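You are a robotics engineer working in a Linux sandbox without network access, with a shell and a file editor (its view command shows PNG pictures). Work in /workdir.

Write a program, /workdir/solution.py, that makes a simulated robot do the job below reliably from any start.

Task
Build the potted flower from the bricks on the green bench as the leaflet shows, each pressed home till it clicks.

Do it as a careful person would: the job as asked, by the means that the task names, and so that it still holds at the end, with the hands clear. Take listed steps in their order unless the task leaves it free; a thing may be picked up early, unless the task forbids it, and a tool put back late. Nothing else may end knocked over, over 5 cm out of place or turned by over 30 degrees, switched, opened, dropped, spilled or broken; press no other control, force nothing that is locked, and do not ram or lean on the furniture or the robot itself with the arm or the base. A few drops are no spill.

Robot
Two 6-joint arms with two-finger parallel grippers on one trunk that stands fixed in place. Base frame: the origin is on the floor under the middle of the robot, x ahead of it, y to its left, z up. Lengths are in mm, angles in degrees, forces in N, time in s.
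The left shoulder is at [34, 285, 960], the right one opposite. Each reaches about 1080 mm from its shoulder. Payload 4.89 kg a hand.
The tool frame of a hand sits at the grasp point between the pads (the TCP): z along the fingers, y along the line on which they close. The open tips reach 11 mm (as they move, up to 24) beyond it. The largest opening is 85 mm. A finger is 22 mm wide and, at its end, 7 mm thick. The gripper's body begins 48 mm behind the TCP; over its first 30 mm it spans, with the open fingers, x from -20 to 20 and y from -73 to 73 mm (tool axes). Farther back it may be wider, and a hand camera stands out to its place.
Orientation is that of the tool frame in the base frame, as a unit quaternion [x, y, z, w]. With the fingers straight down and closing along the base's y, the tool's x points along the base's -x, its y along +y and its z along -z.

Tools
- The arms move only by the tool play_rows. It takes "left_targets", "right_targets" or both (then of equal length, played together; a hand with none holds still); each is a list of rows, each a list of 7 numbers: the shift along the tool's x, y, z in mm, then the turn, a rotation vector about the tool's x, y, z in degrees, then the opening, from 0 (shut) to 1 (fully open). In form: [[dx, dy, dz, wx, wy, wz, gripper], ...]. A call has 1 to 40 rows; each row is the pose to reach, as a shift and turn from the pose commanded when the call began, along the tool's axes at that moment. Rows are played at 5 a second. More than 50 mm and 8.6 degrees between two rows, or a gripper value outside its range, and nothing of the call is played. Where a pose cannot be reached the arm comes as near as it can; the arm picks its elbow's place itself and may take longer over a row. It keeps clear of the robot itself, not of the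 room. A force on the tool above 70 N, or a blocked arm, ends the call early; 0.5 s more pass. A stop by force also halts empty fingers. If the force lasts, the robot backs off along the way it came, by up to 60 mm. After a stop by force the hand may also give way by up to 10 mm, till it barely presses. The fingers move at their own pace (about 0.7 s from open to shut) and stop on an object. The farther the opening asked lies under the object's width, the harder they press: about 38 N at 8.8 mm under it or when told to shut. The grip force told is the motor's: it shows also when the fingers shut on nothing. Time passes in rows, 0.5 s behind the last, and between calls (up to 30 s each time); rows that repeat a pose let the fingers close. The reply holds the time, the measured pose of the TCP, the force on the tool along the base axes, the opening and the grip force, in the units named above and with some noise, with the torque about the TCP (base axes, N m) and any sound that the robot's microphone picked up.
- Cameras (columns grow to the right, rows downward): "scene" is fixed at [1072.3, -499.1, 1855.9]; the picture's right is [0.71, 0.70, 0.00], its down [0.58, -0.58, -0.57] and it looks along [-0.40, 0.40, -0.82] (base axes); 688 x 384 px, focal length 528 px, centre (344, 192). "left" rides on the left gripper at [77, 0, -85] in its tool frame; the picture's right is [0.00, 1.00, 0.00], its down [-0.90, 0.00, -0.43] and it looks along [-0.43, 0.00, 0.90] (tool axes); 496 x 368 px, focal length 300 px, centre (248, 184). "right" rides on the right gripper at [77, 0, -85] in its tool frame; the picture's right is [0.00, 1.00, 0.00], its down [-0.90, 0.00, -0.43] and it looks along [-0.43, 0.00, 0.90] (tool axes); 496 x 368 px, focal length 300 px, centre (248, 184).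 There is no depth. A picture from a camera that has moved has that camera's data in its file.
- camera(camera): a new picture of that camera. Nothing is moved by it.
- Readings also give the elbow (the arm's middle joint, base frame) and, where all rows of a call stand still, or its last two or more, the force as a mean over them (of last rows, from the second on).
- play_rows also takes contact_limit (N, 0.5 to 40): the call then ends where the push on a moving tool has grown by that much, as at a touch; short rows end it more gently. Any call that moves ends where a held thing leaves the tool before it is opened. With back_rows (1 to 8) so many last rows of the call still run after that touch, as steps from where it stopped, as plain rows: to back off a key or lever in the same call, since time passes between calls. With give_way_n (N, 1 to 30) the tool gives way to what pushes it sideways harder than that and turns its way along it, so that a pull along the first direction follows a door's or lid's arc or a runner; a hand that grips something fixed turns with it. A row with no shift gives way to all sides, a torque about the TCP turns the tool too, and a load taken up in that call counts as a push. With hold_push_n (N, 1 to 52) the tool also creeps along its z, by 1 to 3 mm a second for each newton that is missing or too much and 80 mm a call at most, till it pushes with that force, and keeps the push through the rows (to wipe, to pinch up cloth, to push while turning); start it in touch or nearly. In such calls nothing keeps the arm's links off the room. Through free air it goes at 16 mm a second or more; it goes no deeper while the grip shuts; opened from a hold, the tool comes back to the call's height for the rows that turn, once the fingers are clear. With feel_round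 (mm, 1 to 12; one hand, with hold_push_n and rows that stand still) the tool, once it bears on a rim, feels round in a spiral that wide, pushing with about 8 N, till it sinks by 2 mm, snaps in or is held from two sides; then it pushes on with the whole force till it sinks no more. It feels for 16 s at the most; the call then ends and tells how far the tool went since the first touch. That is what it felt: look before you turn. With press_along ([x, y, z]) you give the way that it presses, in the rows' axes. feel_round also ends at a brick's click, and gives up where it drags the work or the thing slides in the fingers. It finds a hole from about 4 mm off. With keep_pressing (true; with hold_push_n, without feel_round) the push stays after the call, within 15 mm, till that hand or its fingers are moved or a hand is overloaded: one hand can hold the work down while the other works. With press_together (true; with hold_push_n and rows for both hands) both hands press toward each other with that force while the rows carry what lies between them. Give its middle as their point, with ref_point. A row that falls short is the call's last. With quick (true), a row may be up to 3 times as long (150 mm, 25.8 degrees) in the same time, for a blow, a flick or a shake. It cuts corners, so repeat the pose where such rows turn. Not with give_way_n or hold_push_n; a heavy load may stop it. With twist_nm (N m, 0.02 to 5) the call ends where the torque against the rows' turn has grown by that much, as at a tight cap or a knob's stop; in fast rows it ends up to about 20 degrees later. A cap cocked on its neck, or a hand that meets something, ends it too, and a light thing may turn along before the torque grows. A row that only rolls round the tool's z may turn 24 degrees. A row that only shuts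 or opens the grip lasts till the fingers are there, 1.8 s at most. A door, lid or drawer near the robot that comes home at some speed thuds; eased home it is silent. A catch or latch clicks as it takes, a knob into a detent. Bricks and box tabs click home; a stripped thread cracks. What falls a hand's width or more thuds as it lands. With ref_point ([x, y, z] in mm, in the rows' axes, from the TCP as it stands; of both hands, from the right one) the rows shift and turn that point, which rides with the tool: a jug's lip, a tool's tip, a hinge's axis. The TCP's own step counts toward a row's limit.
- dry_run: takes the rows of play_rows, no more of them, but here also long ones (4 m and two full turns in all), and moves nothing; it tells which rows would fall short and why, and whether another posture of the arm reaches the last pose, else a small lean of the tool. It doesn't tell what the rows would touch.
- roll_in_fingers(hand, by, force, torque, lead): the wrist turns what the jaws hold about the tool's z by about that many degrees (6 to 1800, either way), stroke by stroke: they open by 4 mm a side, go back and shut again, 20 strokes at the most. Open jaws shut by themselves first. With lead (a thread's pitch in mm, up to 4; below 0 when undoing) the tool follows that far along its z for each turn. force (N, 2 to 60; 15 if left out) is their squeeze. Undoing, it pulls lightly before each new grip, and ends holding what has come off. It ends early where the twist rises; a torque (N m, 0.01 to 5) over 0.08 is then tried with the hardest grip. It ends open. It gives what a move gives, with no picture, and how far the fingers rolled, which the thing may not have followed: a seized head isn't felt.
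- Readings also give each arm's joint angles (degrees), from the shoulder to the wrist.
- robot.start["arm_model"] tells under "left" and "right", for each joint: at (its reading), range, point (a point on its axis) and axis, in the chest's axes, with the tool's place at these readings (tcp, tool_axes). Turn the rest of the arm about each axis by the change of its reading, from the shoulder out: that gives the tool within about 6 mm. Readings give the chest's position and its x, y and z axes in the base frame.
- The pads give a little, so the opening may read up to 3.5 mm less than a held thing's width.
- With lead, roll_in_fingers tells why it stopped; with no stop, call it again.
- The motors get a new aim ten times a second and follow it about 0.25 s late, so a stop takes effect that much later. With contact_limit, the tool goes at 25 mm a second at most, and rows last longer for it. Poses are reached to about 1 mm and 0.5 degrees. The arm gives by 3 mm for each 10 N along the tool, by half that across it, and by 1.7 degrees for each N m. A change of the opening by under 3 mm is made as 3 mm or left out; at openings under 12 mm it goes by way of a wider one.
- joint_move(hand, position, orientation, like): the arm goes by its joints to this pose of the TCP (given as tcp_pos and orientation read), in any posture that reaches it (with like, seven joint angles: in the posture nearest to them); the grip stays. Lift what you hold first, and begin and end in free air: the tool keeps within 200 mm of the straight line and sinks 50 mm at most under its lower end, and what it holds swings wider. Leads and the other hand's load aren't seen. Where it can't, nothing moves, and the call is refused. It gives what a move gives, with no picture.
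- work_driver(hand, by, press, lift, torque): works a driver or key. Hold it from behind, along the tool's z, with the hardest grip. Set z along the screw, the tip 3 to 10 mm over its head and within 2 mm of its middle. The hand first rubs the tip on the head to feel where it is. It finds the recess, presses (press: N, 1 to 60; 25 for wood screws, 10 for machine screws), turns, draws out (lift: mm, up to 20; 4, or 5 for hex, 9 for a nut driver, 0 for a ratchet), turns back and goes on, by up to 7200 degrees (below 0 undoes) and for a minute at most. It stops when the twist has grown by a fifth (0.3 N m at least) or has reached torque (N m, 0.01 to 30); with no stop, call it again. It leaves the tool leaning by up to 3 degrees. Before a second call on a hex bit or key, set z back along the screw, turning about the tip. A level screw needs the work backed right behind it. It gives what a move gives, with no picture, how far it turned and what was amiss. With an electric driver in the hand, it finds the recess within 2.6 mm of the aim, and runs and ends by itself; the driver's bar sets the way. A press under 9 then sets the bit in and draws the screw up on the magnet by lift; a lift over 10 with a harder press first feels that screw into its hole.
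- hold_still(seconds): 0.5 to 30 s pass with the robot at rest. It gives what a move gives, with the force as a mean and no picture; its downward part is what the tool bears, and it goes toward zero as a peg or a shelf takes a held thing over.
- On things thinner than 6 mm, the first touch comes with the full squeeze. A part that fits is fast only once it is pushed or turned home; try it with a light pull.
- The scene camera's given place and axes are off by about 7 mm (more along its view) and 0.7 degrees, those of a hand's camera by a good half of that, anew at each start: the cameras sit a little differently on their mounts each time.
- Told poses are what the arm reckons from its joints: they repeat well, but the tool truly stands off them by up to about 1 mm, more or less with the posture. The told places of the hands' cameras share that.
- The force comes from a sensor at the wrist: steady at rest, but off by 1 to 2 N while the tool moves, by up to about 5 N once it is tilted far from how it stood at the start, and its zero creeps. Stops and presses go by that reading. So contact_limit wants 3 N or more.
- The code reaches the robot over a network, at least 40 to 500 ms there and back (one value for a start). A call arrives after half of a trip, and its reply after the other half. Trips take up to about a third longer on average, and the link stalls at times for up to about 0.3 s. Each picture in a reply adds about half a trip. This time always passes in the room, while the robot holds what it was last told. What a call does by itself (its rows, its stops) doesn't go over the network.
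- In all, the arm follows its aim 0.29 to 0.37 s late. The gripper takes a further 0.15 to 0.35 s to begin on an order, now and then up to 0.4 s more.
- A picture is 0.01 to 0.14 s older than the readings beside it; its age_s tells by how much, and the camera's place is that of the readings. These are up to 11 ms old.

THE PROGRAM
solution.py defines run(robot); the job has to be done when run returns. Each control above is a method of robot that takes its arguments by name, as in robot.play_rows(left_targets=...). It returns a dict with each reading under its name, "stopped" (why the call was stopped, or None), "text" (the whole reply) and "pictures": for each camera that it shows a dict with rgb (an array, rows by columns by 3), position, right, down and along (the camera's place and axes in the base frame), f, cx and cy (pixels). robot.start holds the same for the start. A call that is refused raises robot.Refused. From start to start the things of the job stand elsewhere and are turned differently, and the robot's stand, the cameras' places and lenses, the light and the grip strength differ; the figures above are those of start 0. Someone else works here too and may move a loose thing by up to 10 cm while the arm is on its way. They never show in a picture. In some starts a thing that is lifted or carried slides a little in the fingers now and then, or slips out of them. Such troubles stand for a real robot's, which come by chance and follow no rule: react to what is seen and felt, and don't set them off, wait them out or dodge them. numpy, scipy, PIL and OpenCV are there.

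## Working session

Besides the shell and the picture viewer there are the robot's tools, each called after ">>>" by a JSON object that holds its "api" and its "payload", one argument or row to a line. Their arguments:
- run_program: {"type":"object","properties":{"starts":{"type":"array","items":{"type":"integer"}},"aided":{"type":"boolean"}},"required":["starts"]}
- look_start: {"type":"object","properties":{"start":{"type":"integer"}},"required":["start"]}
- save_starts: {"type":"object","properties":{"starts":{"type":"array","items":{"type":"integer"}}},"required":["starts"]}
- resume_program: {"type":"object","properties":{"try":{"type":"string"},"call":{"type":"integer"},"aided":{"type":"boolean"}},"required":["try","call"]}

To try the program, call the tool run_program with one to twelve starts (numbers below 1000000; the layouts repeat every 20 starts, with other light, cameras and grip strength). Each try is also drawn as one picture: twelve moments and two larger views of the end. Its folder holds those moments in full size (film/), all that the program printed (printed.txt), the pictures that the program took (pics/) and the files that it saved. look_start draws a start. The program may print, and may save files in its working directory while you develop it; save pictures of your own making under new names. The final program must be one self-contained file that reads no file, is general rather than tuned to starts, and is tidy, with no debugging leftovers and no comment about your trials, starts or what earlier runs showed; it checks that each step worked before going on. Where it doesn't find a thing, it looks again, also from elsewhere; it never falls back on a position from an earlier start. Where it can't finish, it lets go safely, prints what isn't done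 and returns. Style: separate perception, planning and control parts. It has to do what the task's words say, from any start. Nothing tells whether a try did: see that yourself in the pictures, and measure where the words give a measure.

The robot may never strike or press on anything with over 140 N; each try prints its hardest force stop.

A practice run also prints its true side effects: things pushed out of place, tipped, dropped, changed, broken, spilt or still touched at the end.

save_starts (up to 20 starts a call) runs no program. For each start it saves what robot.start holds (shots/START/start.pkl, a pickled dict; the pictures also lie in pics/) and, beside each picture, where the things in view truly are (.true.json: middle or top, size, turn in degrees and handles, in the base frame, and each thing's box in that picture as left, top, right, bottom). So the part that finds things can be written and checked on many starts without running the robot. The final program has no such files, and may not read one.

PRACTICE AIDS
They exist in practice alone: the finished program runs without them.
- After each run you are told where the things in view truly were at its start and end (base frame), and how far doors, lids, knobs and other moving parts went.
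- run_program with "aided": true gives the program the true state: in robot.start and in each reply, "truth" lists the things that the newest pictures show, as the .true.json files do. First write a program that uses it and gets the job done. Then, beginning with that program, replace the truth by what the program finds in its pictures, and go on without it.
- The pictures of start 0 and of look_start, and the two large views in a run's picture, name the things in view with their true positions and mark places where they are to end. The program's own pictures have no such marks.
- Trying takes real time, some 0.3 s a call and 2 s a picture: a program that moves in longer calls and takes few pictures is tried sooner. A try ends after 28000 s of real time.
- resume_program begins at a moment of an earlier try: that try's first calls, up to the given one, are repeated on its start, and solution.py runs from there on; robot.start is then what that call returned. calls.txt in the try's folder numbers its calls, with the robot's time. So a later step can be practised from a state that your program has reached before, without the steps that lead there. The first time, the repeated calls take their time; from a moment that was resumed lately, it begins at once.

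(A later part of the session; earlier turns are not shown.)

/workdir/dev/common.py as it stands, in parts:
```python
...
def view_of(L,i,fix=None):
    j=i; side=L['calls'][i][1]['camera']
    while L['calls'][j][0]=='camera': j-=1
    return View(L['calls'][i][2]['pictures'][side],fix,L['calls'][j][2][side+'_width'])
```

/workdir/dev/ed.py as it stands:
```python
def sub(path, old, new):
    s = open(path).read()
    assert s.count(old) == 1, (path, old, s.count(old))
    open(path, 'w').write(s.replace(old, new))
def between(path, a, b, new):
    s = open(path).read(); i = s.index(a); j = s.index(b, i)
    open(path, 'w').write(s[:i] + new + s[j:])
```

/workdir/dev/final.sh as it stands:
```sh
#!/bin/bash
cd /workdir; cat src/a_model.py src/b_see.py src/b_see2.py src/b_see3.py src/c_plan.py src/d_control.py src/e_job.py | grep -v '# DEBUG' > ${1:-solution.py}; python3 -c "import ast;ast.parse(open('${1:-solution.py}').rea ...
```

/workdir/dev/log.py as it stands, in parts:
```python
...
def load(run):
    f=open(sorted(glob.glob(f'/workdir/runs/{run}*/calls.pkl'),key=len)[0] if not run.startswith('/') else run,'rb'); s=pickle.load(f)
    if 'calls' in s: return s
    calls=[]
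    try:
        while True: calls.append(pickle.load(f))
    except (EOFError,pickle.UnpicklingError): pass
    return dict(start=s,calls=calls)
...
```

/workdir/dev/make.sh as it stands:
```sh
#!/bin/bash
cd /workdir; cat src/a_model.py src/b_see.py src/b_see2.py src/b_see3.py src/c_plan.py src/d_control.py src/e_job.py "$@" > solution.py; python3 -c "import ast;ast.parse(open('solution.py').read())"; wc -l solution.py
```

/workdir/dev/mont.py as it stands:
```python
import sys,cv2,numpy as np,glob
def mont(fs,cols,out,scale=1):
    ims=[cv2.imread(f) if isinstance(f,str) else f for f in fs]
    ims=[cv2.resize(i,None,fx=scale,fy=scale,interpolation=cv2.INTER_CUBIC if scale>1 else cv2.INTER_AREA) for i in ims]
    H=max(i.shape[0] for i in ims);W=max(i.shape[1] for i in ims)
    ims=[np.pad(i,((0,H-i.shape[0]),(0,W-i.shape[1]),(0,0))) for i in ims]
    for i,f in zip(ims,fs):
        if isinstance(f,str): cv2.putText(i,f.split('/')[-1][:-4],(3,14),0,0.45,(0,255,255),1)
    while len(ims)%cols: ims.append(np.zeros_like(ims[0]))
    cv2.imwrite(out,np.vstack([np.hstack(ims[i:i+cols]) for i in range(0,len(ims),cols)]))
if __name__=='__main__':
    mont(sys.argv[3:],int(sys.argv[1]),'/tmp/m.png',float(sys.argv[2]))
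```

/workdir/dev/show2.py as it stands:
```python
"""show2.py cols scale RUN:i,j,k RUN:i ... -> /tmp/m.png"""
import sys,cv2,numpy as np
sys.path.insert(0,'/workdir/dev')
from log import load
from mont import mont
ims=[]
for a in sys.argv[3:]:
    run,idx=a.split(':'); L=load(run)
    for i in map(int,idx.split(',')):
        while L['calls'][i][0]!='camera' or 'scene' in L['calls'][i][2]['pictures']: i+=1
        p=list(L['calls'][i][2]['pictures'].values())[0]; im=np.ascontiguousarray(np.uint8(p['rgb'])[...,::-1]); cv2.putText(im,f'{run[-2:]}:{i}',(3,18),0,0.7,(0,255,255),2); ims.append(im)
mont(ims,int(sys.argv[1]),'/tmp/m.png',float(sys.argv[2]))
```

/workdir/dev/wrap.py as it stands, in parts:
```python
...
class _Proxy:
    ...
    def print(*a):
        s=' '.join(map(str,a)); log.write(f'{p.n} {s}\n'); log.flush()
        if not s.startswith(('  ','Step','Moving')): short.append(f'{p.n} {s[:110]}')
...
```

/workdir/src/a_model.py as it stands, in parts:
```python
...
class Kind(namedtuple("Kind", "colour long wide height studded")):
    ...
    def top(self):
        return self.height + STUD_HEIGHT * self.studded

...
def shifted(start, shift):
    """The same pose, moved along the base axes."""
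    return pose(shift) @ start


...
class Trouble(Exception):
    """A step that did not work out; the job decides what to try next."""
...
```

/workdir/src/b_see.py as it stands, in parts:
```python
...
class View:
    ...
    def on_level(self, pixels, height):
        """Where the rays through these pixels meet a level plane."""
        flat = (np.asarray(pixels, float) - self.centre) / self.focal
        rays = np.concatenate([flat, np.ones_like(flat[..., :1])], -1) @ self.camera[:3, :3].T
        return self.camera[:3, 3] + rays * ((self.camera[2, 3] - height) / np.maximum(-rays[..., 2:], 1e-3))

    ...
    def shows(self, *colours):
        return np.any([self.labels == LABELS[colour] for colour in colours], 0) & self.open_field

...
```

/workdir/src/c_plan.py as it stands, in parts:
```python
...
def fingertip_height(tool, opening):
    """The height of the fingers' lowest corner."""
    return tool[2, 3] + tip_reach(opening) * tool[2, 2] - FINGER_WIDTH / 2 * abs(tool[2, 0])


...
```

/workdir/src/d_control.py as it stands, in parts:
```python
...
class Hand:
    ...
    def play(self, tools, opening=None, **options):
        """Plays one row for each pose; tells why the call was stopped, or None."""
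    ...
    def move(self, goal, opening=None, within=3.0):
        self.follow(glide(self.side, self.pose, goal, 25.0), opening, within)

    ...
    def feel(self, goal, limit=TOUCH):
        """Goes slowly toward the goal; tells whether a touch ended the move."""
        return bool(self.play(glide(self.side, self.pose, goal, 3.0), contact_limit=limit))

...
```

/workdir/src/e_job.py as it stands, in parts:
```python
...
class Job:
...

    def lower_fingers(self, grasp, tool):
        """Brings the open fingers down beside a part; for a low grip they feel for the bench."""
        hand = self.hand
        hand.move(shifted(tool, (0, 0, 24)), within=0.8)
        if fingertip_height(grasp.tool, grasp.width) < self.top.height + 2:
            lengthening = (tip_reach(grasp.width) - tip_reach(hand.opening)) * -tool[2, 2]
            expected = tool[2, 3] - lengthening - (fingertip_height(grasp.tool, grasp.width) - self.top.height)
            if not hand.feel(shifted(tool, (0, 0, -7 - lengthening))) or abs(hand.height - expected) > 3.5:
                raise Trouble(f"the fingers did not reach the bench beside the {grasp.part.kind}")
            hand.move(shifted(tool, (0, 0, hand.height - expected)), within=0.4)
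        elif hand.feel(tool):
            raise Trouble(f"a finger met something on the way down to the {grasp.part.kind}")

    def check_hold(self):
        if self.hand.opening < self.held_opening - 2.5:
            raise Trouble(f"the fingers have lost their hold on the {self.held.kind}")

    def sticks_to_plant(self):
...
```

View /workdir/runs/031_start31009/film.png

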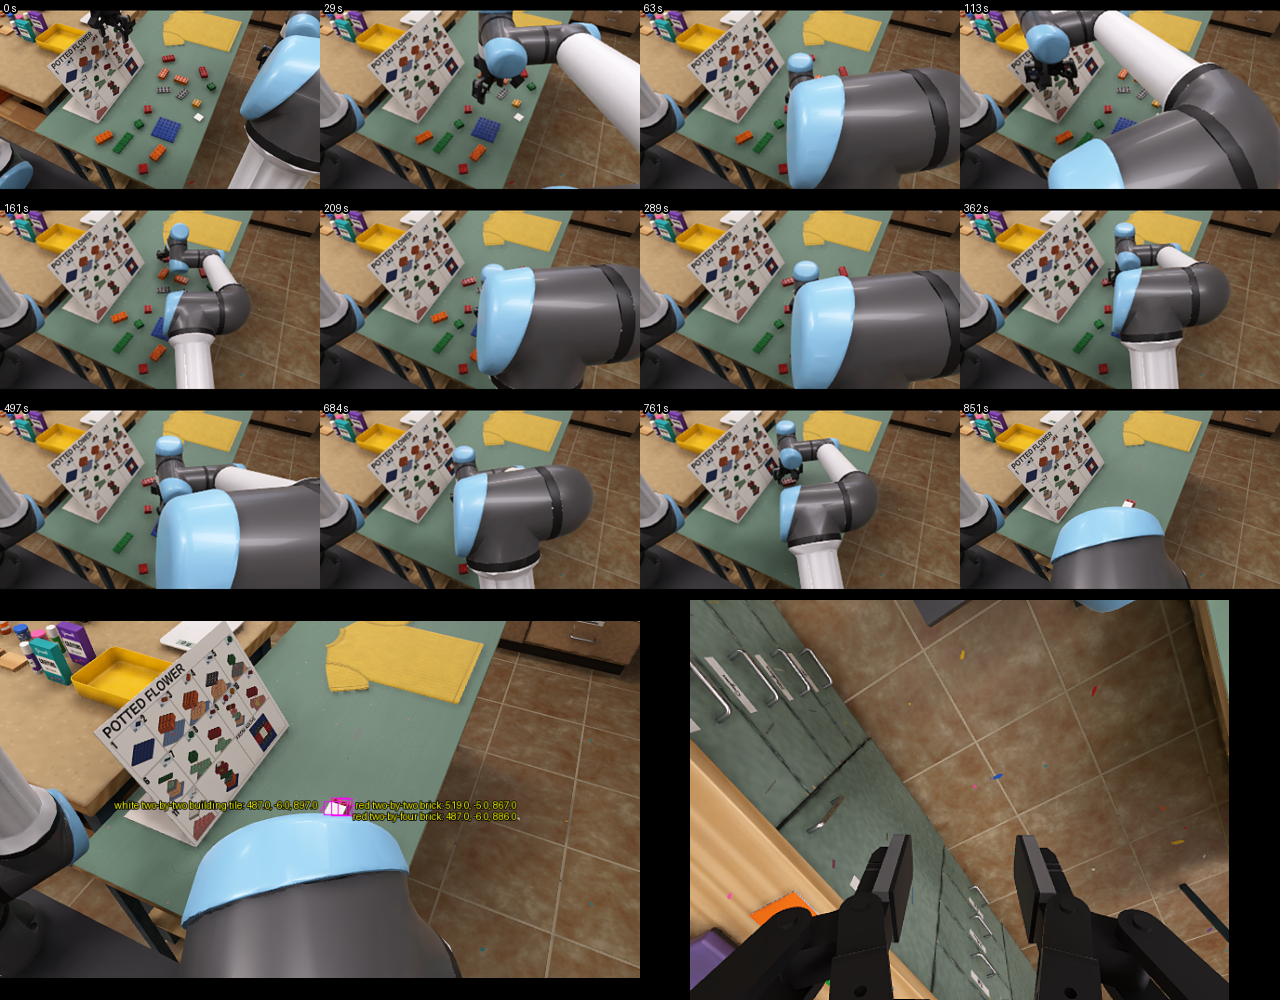

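```bash
cd /workdir; python3 dev/log.py 031_start6017 176 262 | cut -c1-135; python3 dev/show2.py 4 1.0 031_start6017:182,198,200,202,204,212,216,218
```

```text
176 t350 play r n13 g76 {'contact_limit': 5.0} p[664.3  25.4 753.1] (17, 0) F[ 0.1 -0.5  1.7] w76.4  stopped in row 12 (right hand): th
177 t351 play r n3 g76  p[663.6  26.  757.9] (17, 0) F[ 0.1 -0.5  0.2] w76.4  
178 t352 play r n3 g76  p[663.6  26.  757.8] (17, 0) F[ 0.2 -0.2  0.5] w76.4  
179 t354 play r n3 g0  p[663.7  26.  757.9] (17, 0) F[ 0.1 -0.5  0.5] w63.6  
180 t356 play r n5 g0  p[663.8  25.9 787.7] (17, 0) F[ 0.3 -0.4 -0.2] w63.6  
181 t359 play r n15 g0  p[ 628.1 -112.1  832.3] (85, 0) F[0.5 0.1 0.4] w63.6  
182 camera right
183 t361 play r n3 g0  p[ 627.3 -112.8  834. ] (85, 0) F[ 0.4 -0.2 -0.2] w63.6  
184 t364 play r n9 g0 {'contact_limit': 5.0} p[ 628.5 -112.3  811.2] (85, -1) F[ 0.3 -0.4  0.6] w63.6  
185 t365 play r n3 g0  p[ 627.8 -113.3  810.1] (85, -1) F[ 0.7 -0.4  0.3] w63.6  
186 t366 play r n3 g0  p[ 628.6 -112.7  810.2] (85, -1) F[ 0.3 -0.1  0.3] w63.6  
187 t368 play r n4 g0 {'contact_limit': 4} p[ 627.9 -113.3  807. ] (85, -1) F[ 0.5 -0.1  0.5] w63.6  stopped in row 4 (right hand): the
188 t369 play r n6 g0 {'hold_push_n': 8} p[ 628.  -113.2  806.9] (85, -1) F[-1.  -0.8  7.3] w63.6  
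189 t371 play r n6 g0 {'hold_push_n': 14} p[ 628.1 -113.1  806.9] (85, -1) F[-2.8 -1.2 14.1] w63.6  
190 t373 play r n6 g0 {'hold_push_n': 21} p[ 628.2 -113.1  806.6] (85, -1) F[-4.5 -2.  20.4] w63.6  
191 t375 play r n6 g0 {'hold_push_n': 30} p[ 628.2 -113.   803.6] (85, -1) F[-4.8 -0.5 28.5] w63.6  
192 t377 play r n6 g0 {'hold_push_n': 1} p[ 628.2 -113.   803.9] (85, -1) F[0.2 0.  0.8] w63.6  
193 t379 play r n6 g0 {'hold_push_n': 8} p[ 628.5 -113.   803.7] (85, -1) F[-2.1 -1.1  9.7] w63.6  
194 t380 play r n6 g0 {'hold_push_n': 14} p[ 628.5 -113.   803.7] (85, -1) F[-1.4  0.7 13.5] w63.6  
195 t382 play r n6 g0 {'hold_push_n': 21} p[ 628.6 -113.   803.7] (85, -1) F[-3.2  0.1 20.6] w63.6  
196 t384 play r n6 g0 {'hold_push_n': 30} p[ 628.9 -113.   802.1] (85, -1) F[-5.2 -0.6 27.1] w63.6  
197 t386 play r n6 g0 {'hold_push_n': 1} p[ 629.  -113.1  802.3] (85, -1) F[ 0.4 -0.1  0.7] w63.6  
198 camera right
199 t387 play r n3 g0  p[ 628.7 -113.2  808.6] (85, -1) F[ 0.1  0.  -0.5] w63.6  
200 camera right
201 t389 play r n3 g0  p[ 628.8 -113.4  822. ] (85, -1) F[ 0.1 -0.4 -0.2] w63.6  
202 camera right
203 t391 hold r n1 g0 {'seconds': 1.0} p[ 628.8 -113.4  821.9] (85, -1) F[ 0.1 -0.5 -0.4] w63.6  
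204 camera right
205 camera right
206 t393 play r n3 g0  p[ 628.6 -113.2  828.4] (85, -1) F[ 0.4 -0.2 -0.5] w63.6  
207 camera right
208 t395 play r n3 g0  p[ 628.3 -113.3  841.8] (85, -1) F[ 0.5 -0.2 -0.5] w63.6  
209 camera right
210 t397 play r n5 g0  p[ 628.  -113.5  872.1] (85, -1) F[ 0.4 -0.3 -0.3] w63.6  
211 t399 play r n8 g0  p[ 780.7 -121.2  787.5] (79, -1) F[-0.3 -0.5  0. ] w63.6  
212 camera right
213 t404 play r n14 g0 {'contact_limit': 5.0} p[ 779.9 -120.8  757.7] (80, -1) F[ 0.2 -0.2  1.7] w63.6  stopped in row 13 (right hand):
214 t405 play r n3 g76  p[ 779.9 -120.8  757.7] (80, -1) F[ 0.2 -0.6  0.9] w76.4  
215 t407 play r n6 g76  p[ 779.9 -120.8  812.5] (80, -1) F[ 0.1 -0.6 -0.4] w76.4  
216 camera right
217 t412 play r n17 g76  p[ 475.3 -152.3  812.3] (-24, 0) F[ 0.9 -0.1  0.5] w76.4  
218 camera right
219 t414 play r n5 g76  p[ 476.1 -152.1  782.6] (-24, 0) F[ 0.1 -0.3  0.6] w76.4  
220 t415 play r n3 g76  p[ 474.7 -152.2  781.6] (-24, 0) F[ 0.2 -0.6  0.5] w76.4  
221 t418 play r n13 g76 {'contact_limit': 5.0} p[ 475.6 -151.5  756.5] (-24, 0) F[0.  0.5 3.2] w66.8  stopped in row 13 (right hand): t
222 t419 play r n3 g76  p[ 475.3 -152.6  757.9] (-24, 0) F[ 0.2 -0.5 -0.2] w76.0  
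223 t421 play r n3 g76  p[ 475.8 -151.9  761.5] (-24, 0) F[ 0.4 -0.7 -0.4] w76.0  
224 t423 play r n3 g0  p[ 476.2 -151.7  765.2] (-24, 0) F[-2.7 -1.2 14.8] w57.3  
225 t425 play r n3 g76  p[ 476.1 -151.8  765.2] (-24, 0) F[ 0.2 -0.3  0.1] w76.4  
226 t427 hold r n1 g0 {'seconds': 1.0} p[ 476.1 -151.8  765.3] (-24, 0) F[ 0.5 -0.2  0. ] w76.4  
227 t428 play r n5 g76  p[ 475.8 -152.4  791.3] (-24, 0) F[ 0.3 -0.1 -0.4] w76.9  
228 t430 play r n3 g76  p[ 476.4 -151.6  794.8] (-24, 0) F[ 0.  -0.4 -0.1] w76.4  
229 t433 play r n14 g85  p[ 748.7   45.  1019.4] (4, 0) F[ 0.  -0.6  0.1] w85.3  
230 camera right
231 t436 play r n9 g85  p[874.8 -15.3 850.3] (-20, 0) F[ 0.2 -0.2  0.3] w85.3  
232 camera right
233 t442 play r n22 g85  p[864.9 -25.3 850.4] (-240, -25) F[0.4 0.2 0.9] w85.3  
234 camera right
235 t446 play r n16 g85  p[839.3  -6.3 832.8] (-180, 0) F[-0.3 -0.4  0.4] w85.3  
236 camera right
237 t451 play r n14 g85  p[ 451.9 -152.3  842.7] (-180, 0) F[0.4 0.  0.1] w85.3  
238 camera right
239 t457 play r n17 g76  p[ 779.2 -120.1  812.8] (80, 0) F[ 0.1 -0.7  0.2] w76.4  
240 camera right
241 t459 play r n5 g76  p[ 780.9 -121.3  782.2] (80, 0) F[ 0.2 -0.2  0.7] w76.4  
242 t460 play r n3 g76  p[ 779.8 -120.9  781.2] (80, 0) F[ 0.4 -0.4  0.1] w76.4  
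243 t463 play r n13 g76 {'contact_limit': 5.0} p[ 780.6 -121.5  753.3] (80, 0) F[ 0.4 -0.6  2. ] w76.4  stopped in row 13 (right hand):
244 t464 play r n3 g76  p[ 779.7 -120.9  757.3] (80, 0) F[ 0.3 -0.4  0. ] w76.4  
245 t466 play r n3 g76  p[ 780.1 -121.6  758.1] (80, 0) F[0.3 0.2 0. ] w76.4  
246 t468 play r n3 g0  p[ 780.1 -121.6  758.3] (80, 0) F[0.3 0.  0. ] w63.6  
247 t469 play r n5 g0  p[ 780.3 -121.7  788.1] (80, 0) F[ 0.4  0.  -0.5] w63.6  
248 t472 play r n9 g0  p[ 628.4 -112.2  833.2] (85, 0) F[ 0.7 -0.4 -0.1] w63.6  
249 camera right
250 t473 play r n3 g0  p[ 629.2 -112.5  833.9] (85, 0) F[ 0.2 -0.1 -0.2] w63.6  
251 t476 play r n9 g0 {'contact_limit': 5.0} p[ 628.8 -113.8  810.2] (85, 0) F[ 0.3 -0.2  0.7] w63.6  
252 t477 play r n3 g0  p[ 628.8 -113.8  810.2] (85, 0) F[ 0.2 -0.2  0.6] w63.6  
253 t478 play r n3 g0  p[ 628.1 -113.1  811.3] (85, 0) F[ 0.4 -0.6  0.1] w63.6  
254 t480 play r n4 g0 {'contact_limit': 4} p[ 628.1 -113.   807.2] (85, 0) F[ 0.2 -0.2  0. ] w63.6  stopped in row 4 (right hand): the 
255 t482 play r n6 g0 {'hold_push_n': 8} p[ 628.  -112.9  806.3] (85, 0) F[-2.3 -1.1  9.2] w63.6  
256 t484 play r n6 g0 {'hold_push_n': 14} p[ 628.1 -112.9  806.1] (85, 0) F[-3.3 -1.7 13.5] w63.6  
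257 t485 play r n6 g0 {'hold_push_n': 21} p[ 628.1 -112.7  803.5] (85, 0) F[-1.9  0.2 17.8] w63.6  
258 t487 play r n6 g0 {'hold_push_n': 30} p[ 628.6 -112.9  800.6] (85, 0) F[-4.9 -1.3 29.9] w63.6 click 
259 t489 play r n6 g0 {'hold_push_n': 1} p[ 628.5 -112.8  800.8] (85, 0) F[ 0.2 -0.7  0.4] w63.6  
260 t491 play r n3 g76  p[ 628.4 -112.7  799.8] (85, 0) F[ 0.2 -0.4  0.1] w75.6  
261 t492 play r n6 g76  p[ 629.3 -113.7  859.7] (85, 0) F[ 0.4 -0.4 -0.4] w75.6  
```

```bash
cd /workdir; grep -n "def fingertip_height" -A6 src/c_plan.py; python3 dev/log.py 031_start70017 60 545 | grep "hold_push_n': 8}" | cut -c1-90; grep -v "touch\|confirm\|first" runs/031_start70017/log.txt | sed -n 1,200p | cut -c1-100 | tail -42
```

```text
393:def fingertip_height(tool, opening):
394-    """The height of the fingers' lowest corner."""
395-    return tool[2, 3] + tip_reach(opening) * tool[2, 2] - FINGER_WIDTH / 2 * abs(tool[2, 0])
396-
397-
398-def landing(held, width, spot, yaw, tilt):
399-    """The tool pose that sets a held part down on the spot, as low as part and fingers allow."""
67 t169 play r n6 g0 {'hold_push_n': 8} p[ 647.  -135.5  779.2] (-5, 0) F[-1.6 -0.5  6.5] 
88 t206 play r n6 g0 {'hold_push_n': 8} p[ 649.6 -103.6  773.6] (85, 0) F[-0.3  1.2  7.2] 
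108 t245 play r n6 g0 {'hold_push_n': 8} p[ 631.9 -117.6  799.3] (85, 0) F[-3.2 -1.3  9.1]
131 t284 play r n6 g0 {'hold_push_n': 8} p[ 663.4 -120.9  793.3] (-5, 0) F[-0.8  1.7  8.2]
167 t352 play r n6 g0 {'hold_push_n': 8} p[ 646.3 -135.6  806.8] (85, 0) F[-2.8 -0.9  9. ]
178 t373 play r n6 g0 {'hold_push_n': 8} p[ 646.5 -135.3  819.3] (84, 0) F[-2.4 -1.   8.9]
186 t387 play r n6 g0 {'hold_push_n': 8} p[ 629.9 -134.   819.1] (85, 0) F[-2.1 -0.5  8.7]
194 t402 play r n6 g0 {'hold_push_n': 8} p[ 662.6 -136.6  819.1] (85, 0) F[-2.5 -1.2  8.4]
217 t443 play r n6 g0 {'hold_push_n': 8} p[ 650.6 -104.4  806.5] (84, 0) F[-0.5 -2.4  7.8]
228 t464 play r n6 g0 {'hold_push_n': 8} p[ 649.7 -105.1  819.2] (85, 0) F[-2.1 -1.3  8.7]
236 t478 play r n6 g0 {'hold_push_n': 8} p[ 634.4 -102.4  819.2] (84, 0) F[-1.   0.9  8.4]
244 t492 play r n6 g0 {'hold_push_n': 8} p[ 666.6 -106.1  819.2] (84, 0) F[-0.6  1.5  8.5]
266 t530 play r n6 g0 {'hold_push_n': 8} p[ 648.6 -120.1  821.5] (-6, 0) F[-0.4 -1.8  7.9]
288 t573 play r n6 g0 {'hold_push_n': 8} p[ 649.3 -119.9  835.9] (-6, 0) F[-1.1  1.8  8.5]
318 t623 play r n6 g0 {'hold_push_n': 8} p[ 648.4 -118.9  850.1] (84, 0) F[-0.7  1.5  7.9]
322 t630 play r n6 g0 {'hold_push_n': 8} p[ 648.5 -119.   850. ] (84, 0) F[-0.4  1.5  8. ]
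339 t653 play r n6 g0 {'hold_push_n': 8} p[ 648.4 -120.9  848.4] (84, 0) F[-1.9 -0.9  6.1]
363 t694 play r n6 g0 {'hold_push_n': 8} p[ 648.4 -122.8  868.5] (-6, 0) F[-2.2 -1.1  8.3]
386 t732 play r n6 g0 {'hold_push_n': 8} p[ 648.  -122.9  887.3] (-7, 0) F[-2.5 -1.2  8. ]
407 t769 play r n6 g0 {'hold_push_n': 8} p[ 614.7 -119.3  888.6] (-7, -1) F[-2.5  0.8  7.7
410 t775 play r n6 g0 {'hold_push_n': 8} p[ 614.7 -119.4  888.5] (-7, -1) F[-1.4  1.   8.1
426 t796 play r n6 g0 {'hold_push_n': 8} p[ 614.7 -119.1  884.1] (-7, 0) F[-2.   0.3  7.9]
444 t830 play r n6 g0 {'hold_push_n': 8} p[ 677.9 -126.9  884.5] (-7, 0) F[-1.8 -0.2  7.2]
461 t863 play r n6 g0 {'hold_push_n': 8} p[ 645.3 -122.9  908. ] (-7, 0) F[-1.5 -0.7  6.4]
466 t873 play r n6 g0 {'hold_push_n': 8} p[ 645.8 -123.2  905.6] (-7, -1) F[-0.5  0.4  8.1
505 t929 play r n6 g0 {'hold_push_n': 8} p[ 646.5 -123.2  907.5] (-7, 0) F[0.1 1.2 6.3] w3
531 t973 play r n6 g0 {'hold_push_n': 8} p[ 646.5 -123.3  920.2] (-8, 0) F[-2.2 -1.1  8.9]
199    fingertips -0.1 []
202 Step 4: the black 2x4 plate is pressed home.
214    aside [-0.   1.7  4.1] [0.1 1.5 0. ]
222    slid -9.0 [-9.2]
233    fingertips -0.0 []
241    fingertips -0.0 []
249    fingertips 0.1 []
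252 Step 4: the black 2x4 plate is pressed home.
270    end -0.5 [-0.6]
273 Step 5: the green 2x2 brick is pressed home.
292    end -0.1 [-0.]
295 Step 6: the green 2x6 plate is pressed home.
322    end 3.6 []
326    end 3.5 []
329    stick [0.82 0.77 0.42]
331    stick [0.83 0.82 0.32]
343    end -0.6 [-0.6]
346 Step 7: the green 2x2 brick is pressed home.
367    end -0.1 [-0.2]
370 Step 8: the red 2x4 brick is pressed home.
390    end -0.4 [-0.2]
393 Step 9: the yellow 2x2 brick is pressed home.
410    end 3.5 []
413    end 3.5 []
416    stick [0.76 0.76 0.37]
418    stick [0.77 0.79 0.26]
428    end -0.8 [-0.9]
431 Step 9: the red 2x2 brick is pressed home.
446    end -0.7 [-0.7]
449 Step 9: the red 2x2 brick is pressed home.
466    end 1.4 []
471    end 0.9 []
474    stick [0.77 0.75 0.52]
476    stick [0.76 0.77 0.25]
476 Trouble: the red 2x4 brick has slid in the fingers.
481    stick [0.76 0.74 0.37]
483    stick [0.75 0.72 0.27]
510    end -2.5 [0.1]
513 Step 10: the red 2x4 brick is pressed home.
535    end -0.2 [-0.1]
542 Step 11: the white 2x2 tile is pressed home.
542 The potted flower is built.
```

```bash
cd /workdir; python3 dev/log.py 031_start70017 0 70 | cut -c1-100; cat > /tmp/t5.py <<'E'
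import sys,glob; sys.path.insert(0,'/workdir/dev')
exec(open('/workdir/dev/common.py').read())
from log import load
L=load('031_start70017')
for i,c in enumerate(L['calls'][:66]):
    if c[0]=='camera' and c[1]['camera']=='right':
        v=view_of(L,i); m=v.shows('blue')
        if m.sum()>300: print(i,m.sum(),np.median(v.on_level(np.argwhere(m)[:,::-1],748),0).round())
E
OMP_NUM_THREADS=1 python3 /tmp/t5.py
```

```text
0 camera scene
1 t3 play r n11 g85  p[ 578.2 -406.1 1169.9] (0, 0) F[-0.2 -0.2 -0.6] w85.1  
2 t6 play r n12 g85  p[ 280.5 -559.4 1250.3] (-30, 0) F[ 0.1  0.2 -0.7] w85.1  
3 t9 play l n11 g85  p[ 628.5  135.  1170. ] (0, 0) F[ 0.1 -0.3 -0.2] w85.1  
4 t14 play l n21 g85  p[ 317.1  727.3 1319.8] (70, 0) F[ 0.5 -0.3 -0.2] w85.1  
5 camera scene
6 t20 play r n26 g85  p[ 676.7 -107.4 1019.4] (57, 0) F[-0.3  0.1  0.3] w85.1  
7 t22 play r n3 g85  p[ 675.1 -105.4 1020.2] (57, 0) F[ 0.1  0.2 -0.1] w85.1  
8 camera right
9 t32 play r n21 g85  p[ 668.2 -128.9  839.4] (-71, 0) F[0.3 0.6 0.1] w85.1  
10 camera right
11 t36 play r n11 g85  p[ 632.2 -100.6  805. ] (-16, 0) F[-0.2 -0.3 -0.3] w85.1  
12 camera right
13 t41 play r n7 g85  p[ 715.3 -142.2  900.5] (10, 0) F[ 0.   0.3 -0.7] w85.1  
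14 camera right
15 t45 play r n7 g85  p[644.9 -93.  829.4] (29, 20) F[-0.2  1.3 -1.2] w85.1  
16 camera right
17 t50 play r n10 g85  p[637.3 -82.  810.3] (74, 0) F[ 0.1 -0.2 -0.4] w85.1  
18 camera right
19 t54 play r n10 g85  p[625.8 -46.8 834.9] (-241, 0) F[ 0.  -0.1 -0.6] w85.1  
20 camera right
21 t58 play r n11 g85  p[622.7 -99.5 814.9] (-186, 0) F[ 0.1  0.3 -0.1] w85.1  
22 camera right
23 t64 play r n23 g0  p[ 539.9 -165.   819. ] (28, 0) F[-0.2  0.1 -0.6] w0.0  
24 t69 play r n30 g0 {'contact_limit': 5.0} p[ 539.8 -165.4  764. ] (28, 0) F[-0.2  0.2  1. ] w0.0  
25 t71 play r n6 g0  p[ 539.7 -165.6  818.9] (28, 0) F[ 0.  -0.1 -0.4] w0.0  
26 t74 play r n8 g0  p[600.3   0.5 818.8] (38, 0) F[-0.6 -0.2 -0.3] w0.0  
27 t78 play r n30 g0 {'contact_limit': 5.0} p[600.3  -0.1 763.9] (38, 0) F[-0.3 -0.3  0.9] w0.0  sto
28 t80 play r n6 g0  p[600.   -0.1 818.7] (38, 0) F[-0.3  0.1 -0.8] w0.0  
29 t91 play r n13 g85  p[ 299.   -29.6 1019. ] (28, 0) F[-0.1 -0.2 -0.8] w85.1  
30 camera right
31 t95 play r n11 g85  p[ 450.9  119.6 1020.6] (84, 0) F[-0.6 -0.6 -0.4] w85.1  
32 camera right
33 t99 play r n11 g85  p[ 524.4 -179.6 1020.7] (-243, 0) F[-0.6  0.2 -0.4] w85.1  
34 camera right
35 t103 play r n12 g85  p[440.2 121.  849.4] (-240, 0) F[-0.2 -0.5 -0.6] w85.1  
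36 camera right
37 t109 play r n20 g85  p[427.2 110.8 852.4] (0, -25) F[-0.3 -1.4 -0.4] w85.1  
38 camera right
39 t112 play r n8 g85  p[601.5 115.5 850. ] (0, 0) F[-0.1  0.  -0.4] w85.1  
40 camera right
41 t122 play r n23 g44  p[ 931.3 -130.2  823.4] (-144, 15) F[-0.8 -1.   0.8] w43.9  
42 camera right
43 t124 play r n5 g44  p[ 932.6 -130.8  792.5] (-144, 15) F[-0.3 -0.6  0.5] w43.9  
44 t126 play r n9 g44 {'contact_limit': 5.0} p[ 932.7 -130.8  768.8] (-144, 15) F[-0.5 -1.   0.6] w4
45 t128 play r n3 g0  p[ 932.6 -130.9  768.8] (-144, 15) F[-0.3 -0.8  0.5] w31.7  
46 t130 play r n5 g0  p[ 932.4 -131.1  799.5] (-144, 15) F[-0.4 -0.7  0.2] w31.7  
47 t132 play r n5 g0  p[ 895.3 -167.6  798.7] (-145, 15) F[-0.2 -0.3  0.6] w31.7  
48 camera right
49 t135 play r n15 g0 {'contact_limit': 5.0} p[ 895.7 -167.7  769. ] (-145, 15) F[-0.3 -0.7  1.7] w3
50 t137 play r n3 g44  p[ 895.7 -167.7  768.9] (-145, 15) F[-0.4 -0.6  0.4] w43.6  
51 t139 play r n6 g44  p[ 895.4 -168.6  824.1] (-145, 15) F[-0.5 -0.8  0. ] w43.6  
52 camera right
53 t145 play r n24 g44  p[ 440.  -190.7  825. ] (12, 2) F[-0.1  0.  -0.3] w43.6  
54 t147 play r n6 g44  p[ 366.9 -195.1  824.7] (38, 0) F[ 0.4 -0.1  0.1] w43.6  
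55 camera right
56 t150 play r n5 g44  p[ 367.  -195.7  794.6] (38, 0) F[ 0.  -0.2  0.2] w43.6  
57 t152 play r n10 g44 {'contact_limit': 5.0} p[ 367.2 -195.7  769.6] (38, 0) F[-0.4  0.4  0.2] w43.
58 t154 play r n3 g0  p[ 367.2 -195.7  769.7] (38, 0) F[-0.1  0.4  0.3] w31.7  
59 t156 play r n5 g0  p[ 367.  -195.7  799.5] (38, 0) F[-0.2 -0.6 -0.6] w31.7  
60 t159 play r n11 g0  p[ 642.3 -134.3  806.7] (-6, 0) F[-0.7 -0.3 -0.5] w31.7  
61 camera right
62 t161 play r n3 g0  p[ 647.2 -136.   806.6] (-5, 0) F[-0.6 -0.1 -0.5] w31.7  
63 t163 play r n10 g0 {'contact_limit': 5.0} p[ 646.3 -135.6  781.3] (-5, 0) F[ 0.1 -0.3 -0.2] w31.7
64 t165 play r n3 g0  p[ 646.4 -135.6  782.4] (-5, 0) F[ 0.  -0.5 -0.7] w31.7  
65 t166 play r n3 g0  p[ 647.3 -136.3  782.2] (-5, 0) F[-0.2 -0.2  0. ] w31.7  
66 t167 play r n4 g0 {'contact_limit': 4} p[ 646.8 -135.4  779.5] (-5, 0) F[-0.1  0.4 -0.1] w31.7  s
67 t169 play r n6 g0 {'hold_push_n': 8} p[ 647.  -135.5  779.2] (-5, 0) F[-1.6 -0.5  6.5] w31.7  
68 t171 play r n6 g0 {'hold_push_n': 14} p[ 647.1 -135.4  779.1] (-5, 0) F[-3.8 -1.3 13.3] w31.7  
69 t173 play r n6 g0 {'hold_push_n': 21} p[ 646.9 -135.5  776.2] (-5, 0) F[-1.1 -1.2 16.1] w31.7 cli
8 8307 [ 634. -100.  748.]
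10 28830 [623. -90. 748.]
12 25108 [ 636. -119.  748.]
14 16753 [ 648. -123.  748.]
16 22278 [ 646. -122.  748.]
18 38277 [ 649. -131.  748.]
20 25938 [ 644. -108.  748.]
22 34596 [ 658. -116.  748.]
32 5368 [555. 491. 748.]
34 7281 [ 657. -123.  748.]
36 537 [563. 195. 748.]
38 2130 [612. -96. 748.]
40 1571 [696. 181. 748.]
61 14745 [ 616. -109.  748.]
```

```bash
cd /workdir; cat > /tmp/e.py <<'E'
import sys; sys.path.insert(0,'/workdir/dev')
from ed import sub
s=open('src/e_job.py').read()
a=s.index("    def lower_fingers("); b=s.index("    def check_hold(")
s=s[:a]+'''    def lower_fingers(self, grasp, tool):
        """Brings the open fingers down beside a part; for a low grip they feel for the bench."""
        hand, bench = self.hand, self.top.height
        hand.move(shifted(tool, (0, 0, 24)), within=0.8)
        if fingertip_height(grasp.tool, grasp.width) < bench + 2:
            has_touched = hand.feel(shifted(tool, (0, 0, bench - 6 - fingertip_height(tool, hand.opening))))
            error = fingertip_height(hand.pose, hand.opening) - bench
            print(f"   low grip {error:.1f} {hand.opening:.1f}")  # DEBUG
            if not has_touched or abs(error) > 3.5:
                raise Trouble(f"the fingers did not reach the bench beside the {grasp.part.kind}")
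            tool = shifted(tool, (0, 0, grasp.tool[2, 3] + error - tool[2, 3]))
            hand.play([tool] * 3)  # Fingers that the bench has bent spring back here, which may end the call early.
            hand.move(tool, within=0.4)
        elif hand.feel(tool):
            raise Trouble(f"a finger met something on the way down to the {grasp.part.kind}")

'''+s[b:]
open('src/e_job.py','w').write(s)
E
python3 /tmp/e.py; grep -n "def glide" -A22 src/c_plan.py; sed -n 215,292p src/c_plan.py
```

```text
71:def glide(side, start, goal, shift=ROW_SHIFT, turn=ROW_TURN):
72-    """Poses on the straight way from start to goal, one for each row, turning the way the wrist allows."""
73-    ends = np.stack([start, goal])
74-    azimuths = arm_azimuth(side, ends[:, :3, 3] - WRIST_TO_TCP * ends[:, :3, 2])
75-    angles = np.array([yaw_and_tilt(start), yaw_and_tilt(goal)])
76-    angles[:, 0] = azimuths + wrap(angles[:, 0] - azimuths)
77-    way, swing = goal[:3, 3] - start[:3, 3], angles[1] - angles[0]
78-    count = max(1, int(np.ceil(max(np.linalg.norm(way) / shift, np.linalg.norm(swing) / turn))))
79-    while True:
80-        shares = np.concatenate([[0], (np.arange(count) + 0.5) / count if count > 1 else [], [1]])
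81-        places = start[:3, 3] + np.outer(shares, way)
82-        sway = arm_azimuth(side, places)
83-        sway -= sway[0] + shares * (sway[-1] - sway[0])
84-        yaws, tilts = angles[0, 0] + shares * swing[0] + sway, angles[0, 1] + shares * swing[1]
85-        if np.hypot(np.diff(yaws), np.diff(tilts)).max() <= turn + 0.3:
86-            return [*tool_pose(places, yaws, tilts)[1:-1], goal]
87-        count += 1
88-
89-
90-def overhead(side, tool, height):
91-    """Poses at that height over the tool: straight above, drawn toward the arm's foot, turned or swung outward."""
92-    if tool[2, 3] > height - 1:
93-        return [tool]
        frame = level_pose(*middle, facing_yaw(BUILDER, middle) + yaw)
        yield tool_pose(carry(frame, (ahead, aside, height)), heading(frame[:3, 0]), tilt)


Style = namedtuple("Style", "tilt skew slide lift", defaults=(0, 0, 0, 0))
Grasp = namedtuple("Grasp", "side part style tool width breadth opening")


def grips(part, bench, style=Style()):
    """Tool poses that have the part between the fingers by two opposite walls, with its width and its breadth there.

    The tool may tilt about the closing line, stand askew to the walls, slide along them and hold them higher up.
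    """
    corners = corners_of(part.box)
    floor = bench + TIP_CLEARANCE + FINGER_WIDTH / 2 * abs(np.sin(np.radians(style.tilt)))
    low, high = corners[:, 2].min(), corners[:, 2].max()
    tip_height = max(floor, (low + high) / 2 - 5.2, high - 28) + style.lift
    for line, width, length in zip(part.pose[:3, :2].T, part.kind.size[:2], part.kind.size[1::-1]):
        if abs(line[2]) < 0.5 and width < FULL_OPENING - 12 and abs(style.slide) < length / 2 - 10:
            for side in (line, -line):
                tool = tool_pose((0, 0, 0), heading(side) - 90 + style.skew, style.tilt)
                tip = part.middle + 3 * tool[:3, 2] + style.slide * np.cross(side, (0, 0, 1))
                tool[:3, 3] = (*tip[:2], tip_height) - tip_reach(width) * tool[:3, 2]
                yield tool, width, np.ptp(corners @ tool[:3, 1])


def grasps(room, part, styles):
    """The grasps in these styles that the arm can make, each with the gap that it leaves."""
    spare = OPENING_SPARE if room.side == BUILDER else 2 * OPENING_SPARE
    found = [Grasp(room.side, part, style, tool, width, breadth, min(FULL_OPENING, 2 * np.ceil((breadth + spare) / 2)))
             for style in styles for tool, width, breadth in grips(part, room.bench, style)]
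    options = []
    for opening in {grasp.opening for grasp in found}:
        group = [grasp for grasp in found if grasp.opening == opening and grasp.breadth < opening - 6]
        if group:
            options += zip(group, room.gap_from_above([grasp.tool for grasp in group], opening))
    return [(grasp, gap) for grasp, gap in options if gap > 0.5]


def regrasp(top, grasp):
    """The same grasp on the part as the newest picture shows it, or None if it is no longer about there."""
    for part in top.fresh:
        if part.kind == grasp.part.kind and part.pose[:3, 2] @ grasp.part.pose[:3, 2] > 0.95:
            room = Room(top, grasp.side, top.parts(part))
            for tool, width, breadth in grips(part, top.height, grasp.style):
                if (width == grasp.width and distance(tool, grasp.tool) < 12 and turn_between(tool, grasp.tool) < 12
                        and room.gap_from_above([tool], grasp.opening, None, 0)[0] > -0.5):
                    return grasp._replace(part=part, tool=tool, breadth=breadth)
    return None


def as_held(grasp):
    """The part in the tool frame, once the closing fingers have turned it square to their pads."""
    part = moved([grasp.part], inverse(grasp.tool))[0]
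    return squared(part, max((*part.pose[:3, :2].T, *-part.pose[:3, :2].T), key=itemgetter(1)), (0, 1, 0))


def discredit(grasp, failed):
    """A cost for being like one of the grasps that have failed."""
    return 4 * sum(distance(grasp.tool, tool) < 15 and turn_between(grasp.tool, tool) < 8 for tool in failed)


def seatings(top, number, held, width):
    """The turns of a held part in its slot at which the fingers and the arm stay clear, with tool pose and gap."""
    slot, room = SLOTS[number], Room(top, BUILDER, top.parts(built=number))
    turns = [level_pose(0, 0, 0, angle) for angle in range(0, 360, slot.kind.symmetry)]
    tools = top.base @ slot.place @ np.array(turns) @ inverse(held.pose)
    fingers, _ = room.gaps(tools, width + 1)
    _, arm = room.gaps(np.vstack([tools, shifted(tools, (0, 0, LOOK_HEIGHT))]), width + OPENING_SPARE)
    return [(turn, tool, gap) for turn, tool, finger_gap, gap in zip(turns, tools, fingers, arm.reshape(2, -1).min(0))
            if finger_gap > -0.5 and gap > ARM_MARGIN]


def is_held_square(held):
    """Whether the part sits so in the fingers that a push along them goes straight through its middle."""
    return -held.pose[2, 2] > np.cos(np.radians(4)) and abs(held.middle[0]) < 6
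```

```bash
cd /workdir; dev/make.sh dev/wrap.py; awk 'length>120 && !/# DEBUG/' src/*.py; cp -r src src_bak_1240
```

```text
2564 solution.py
```

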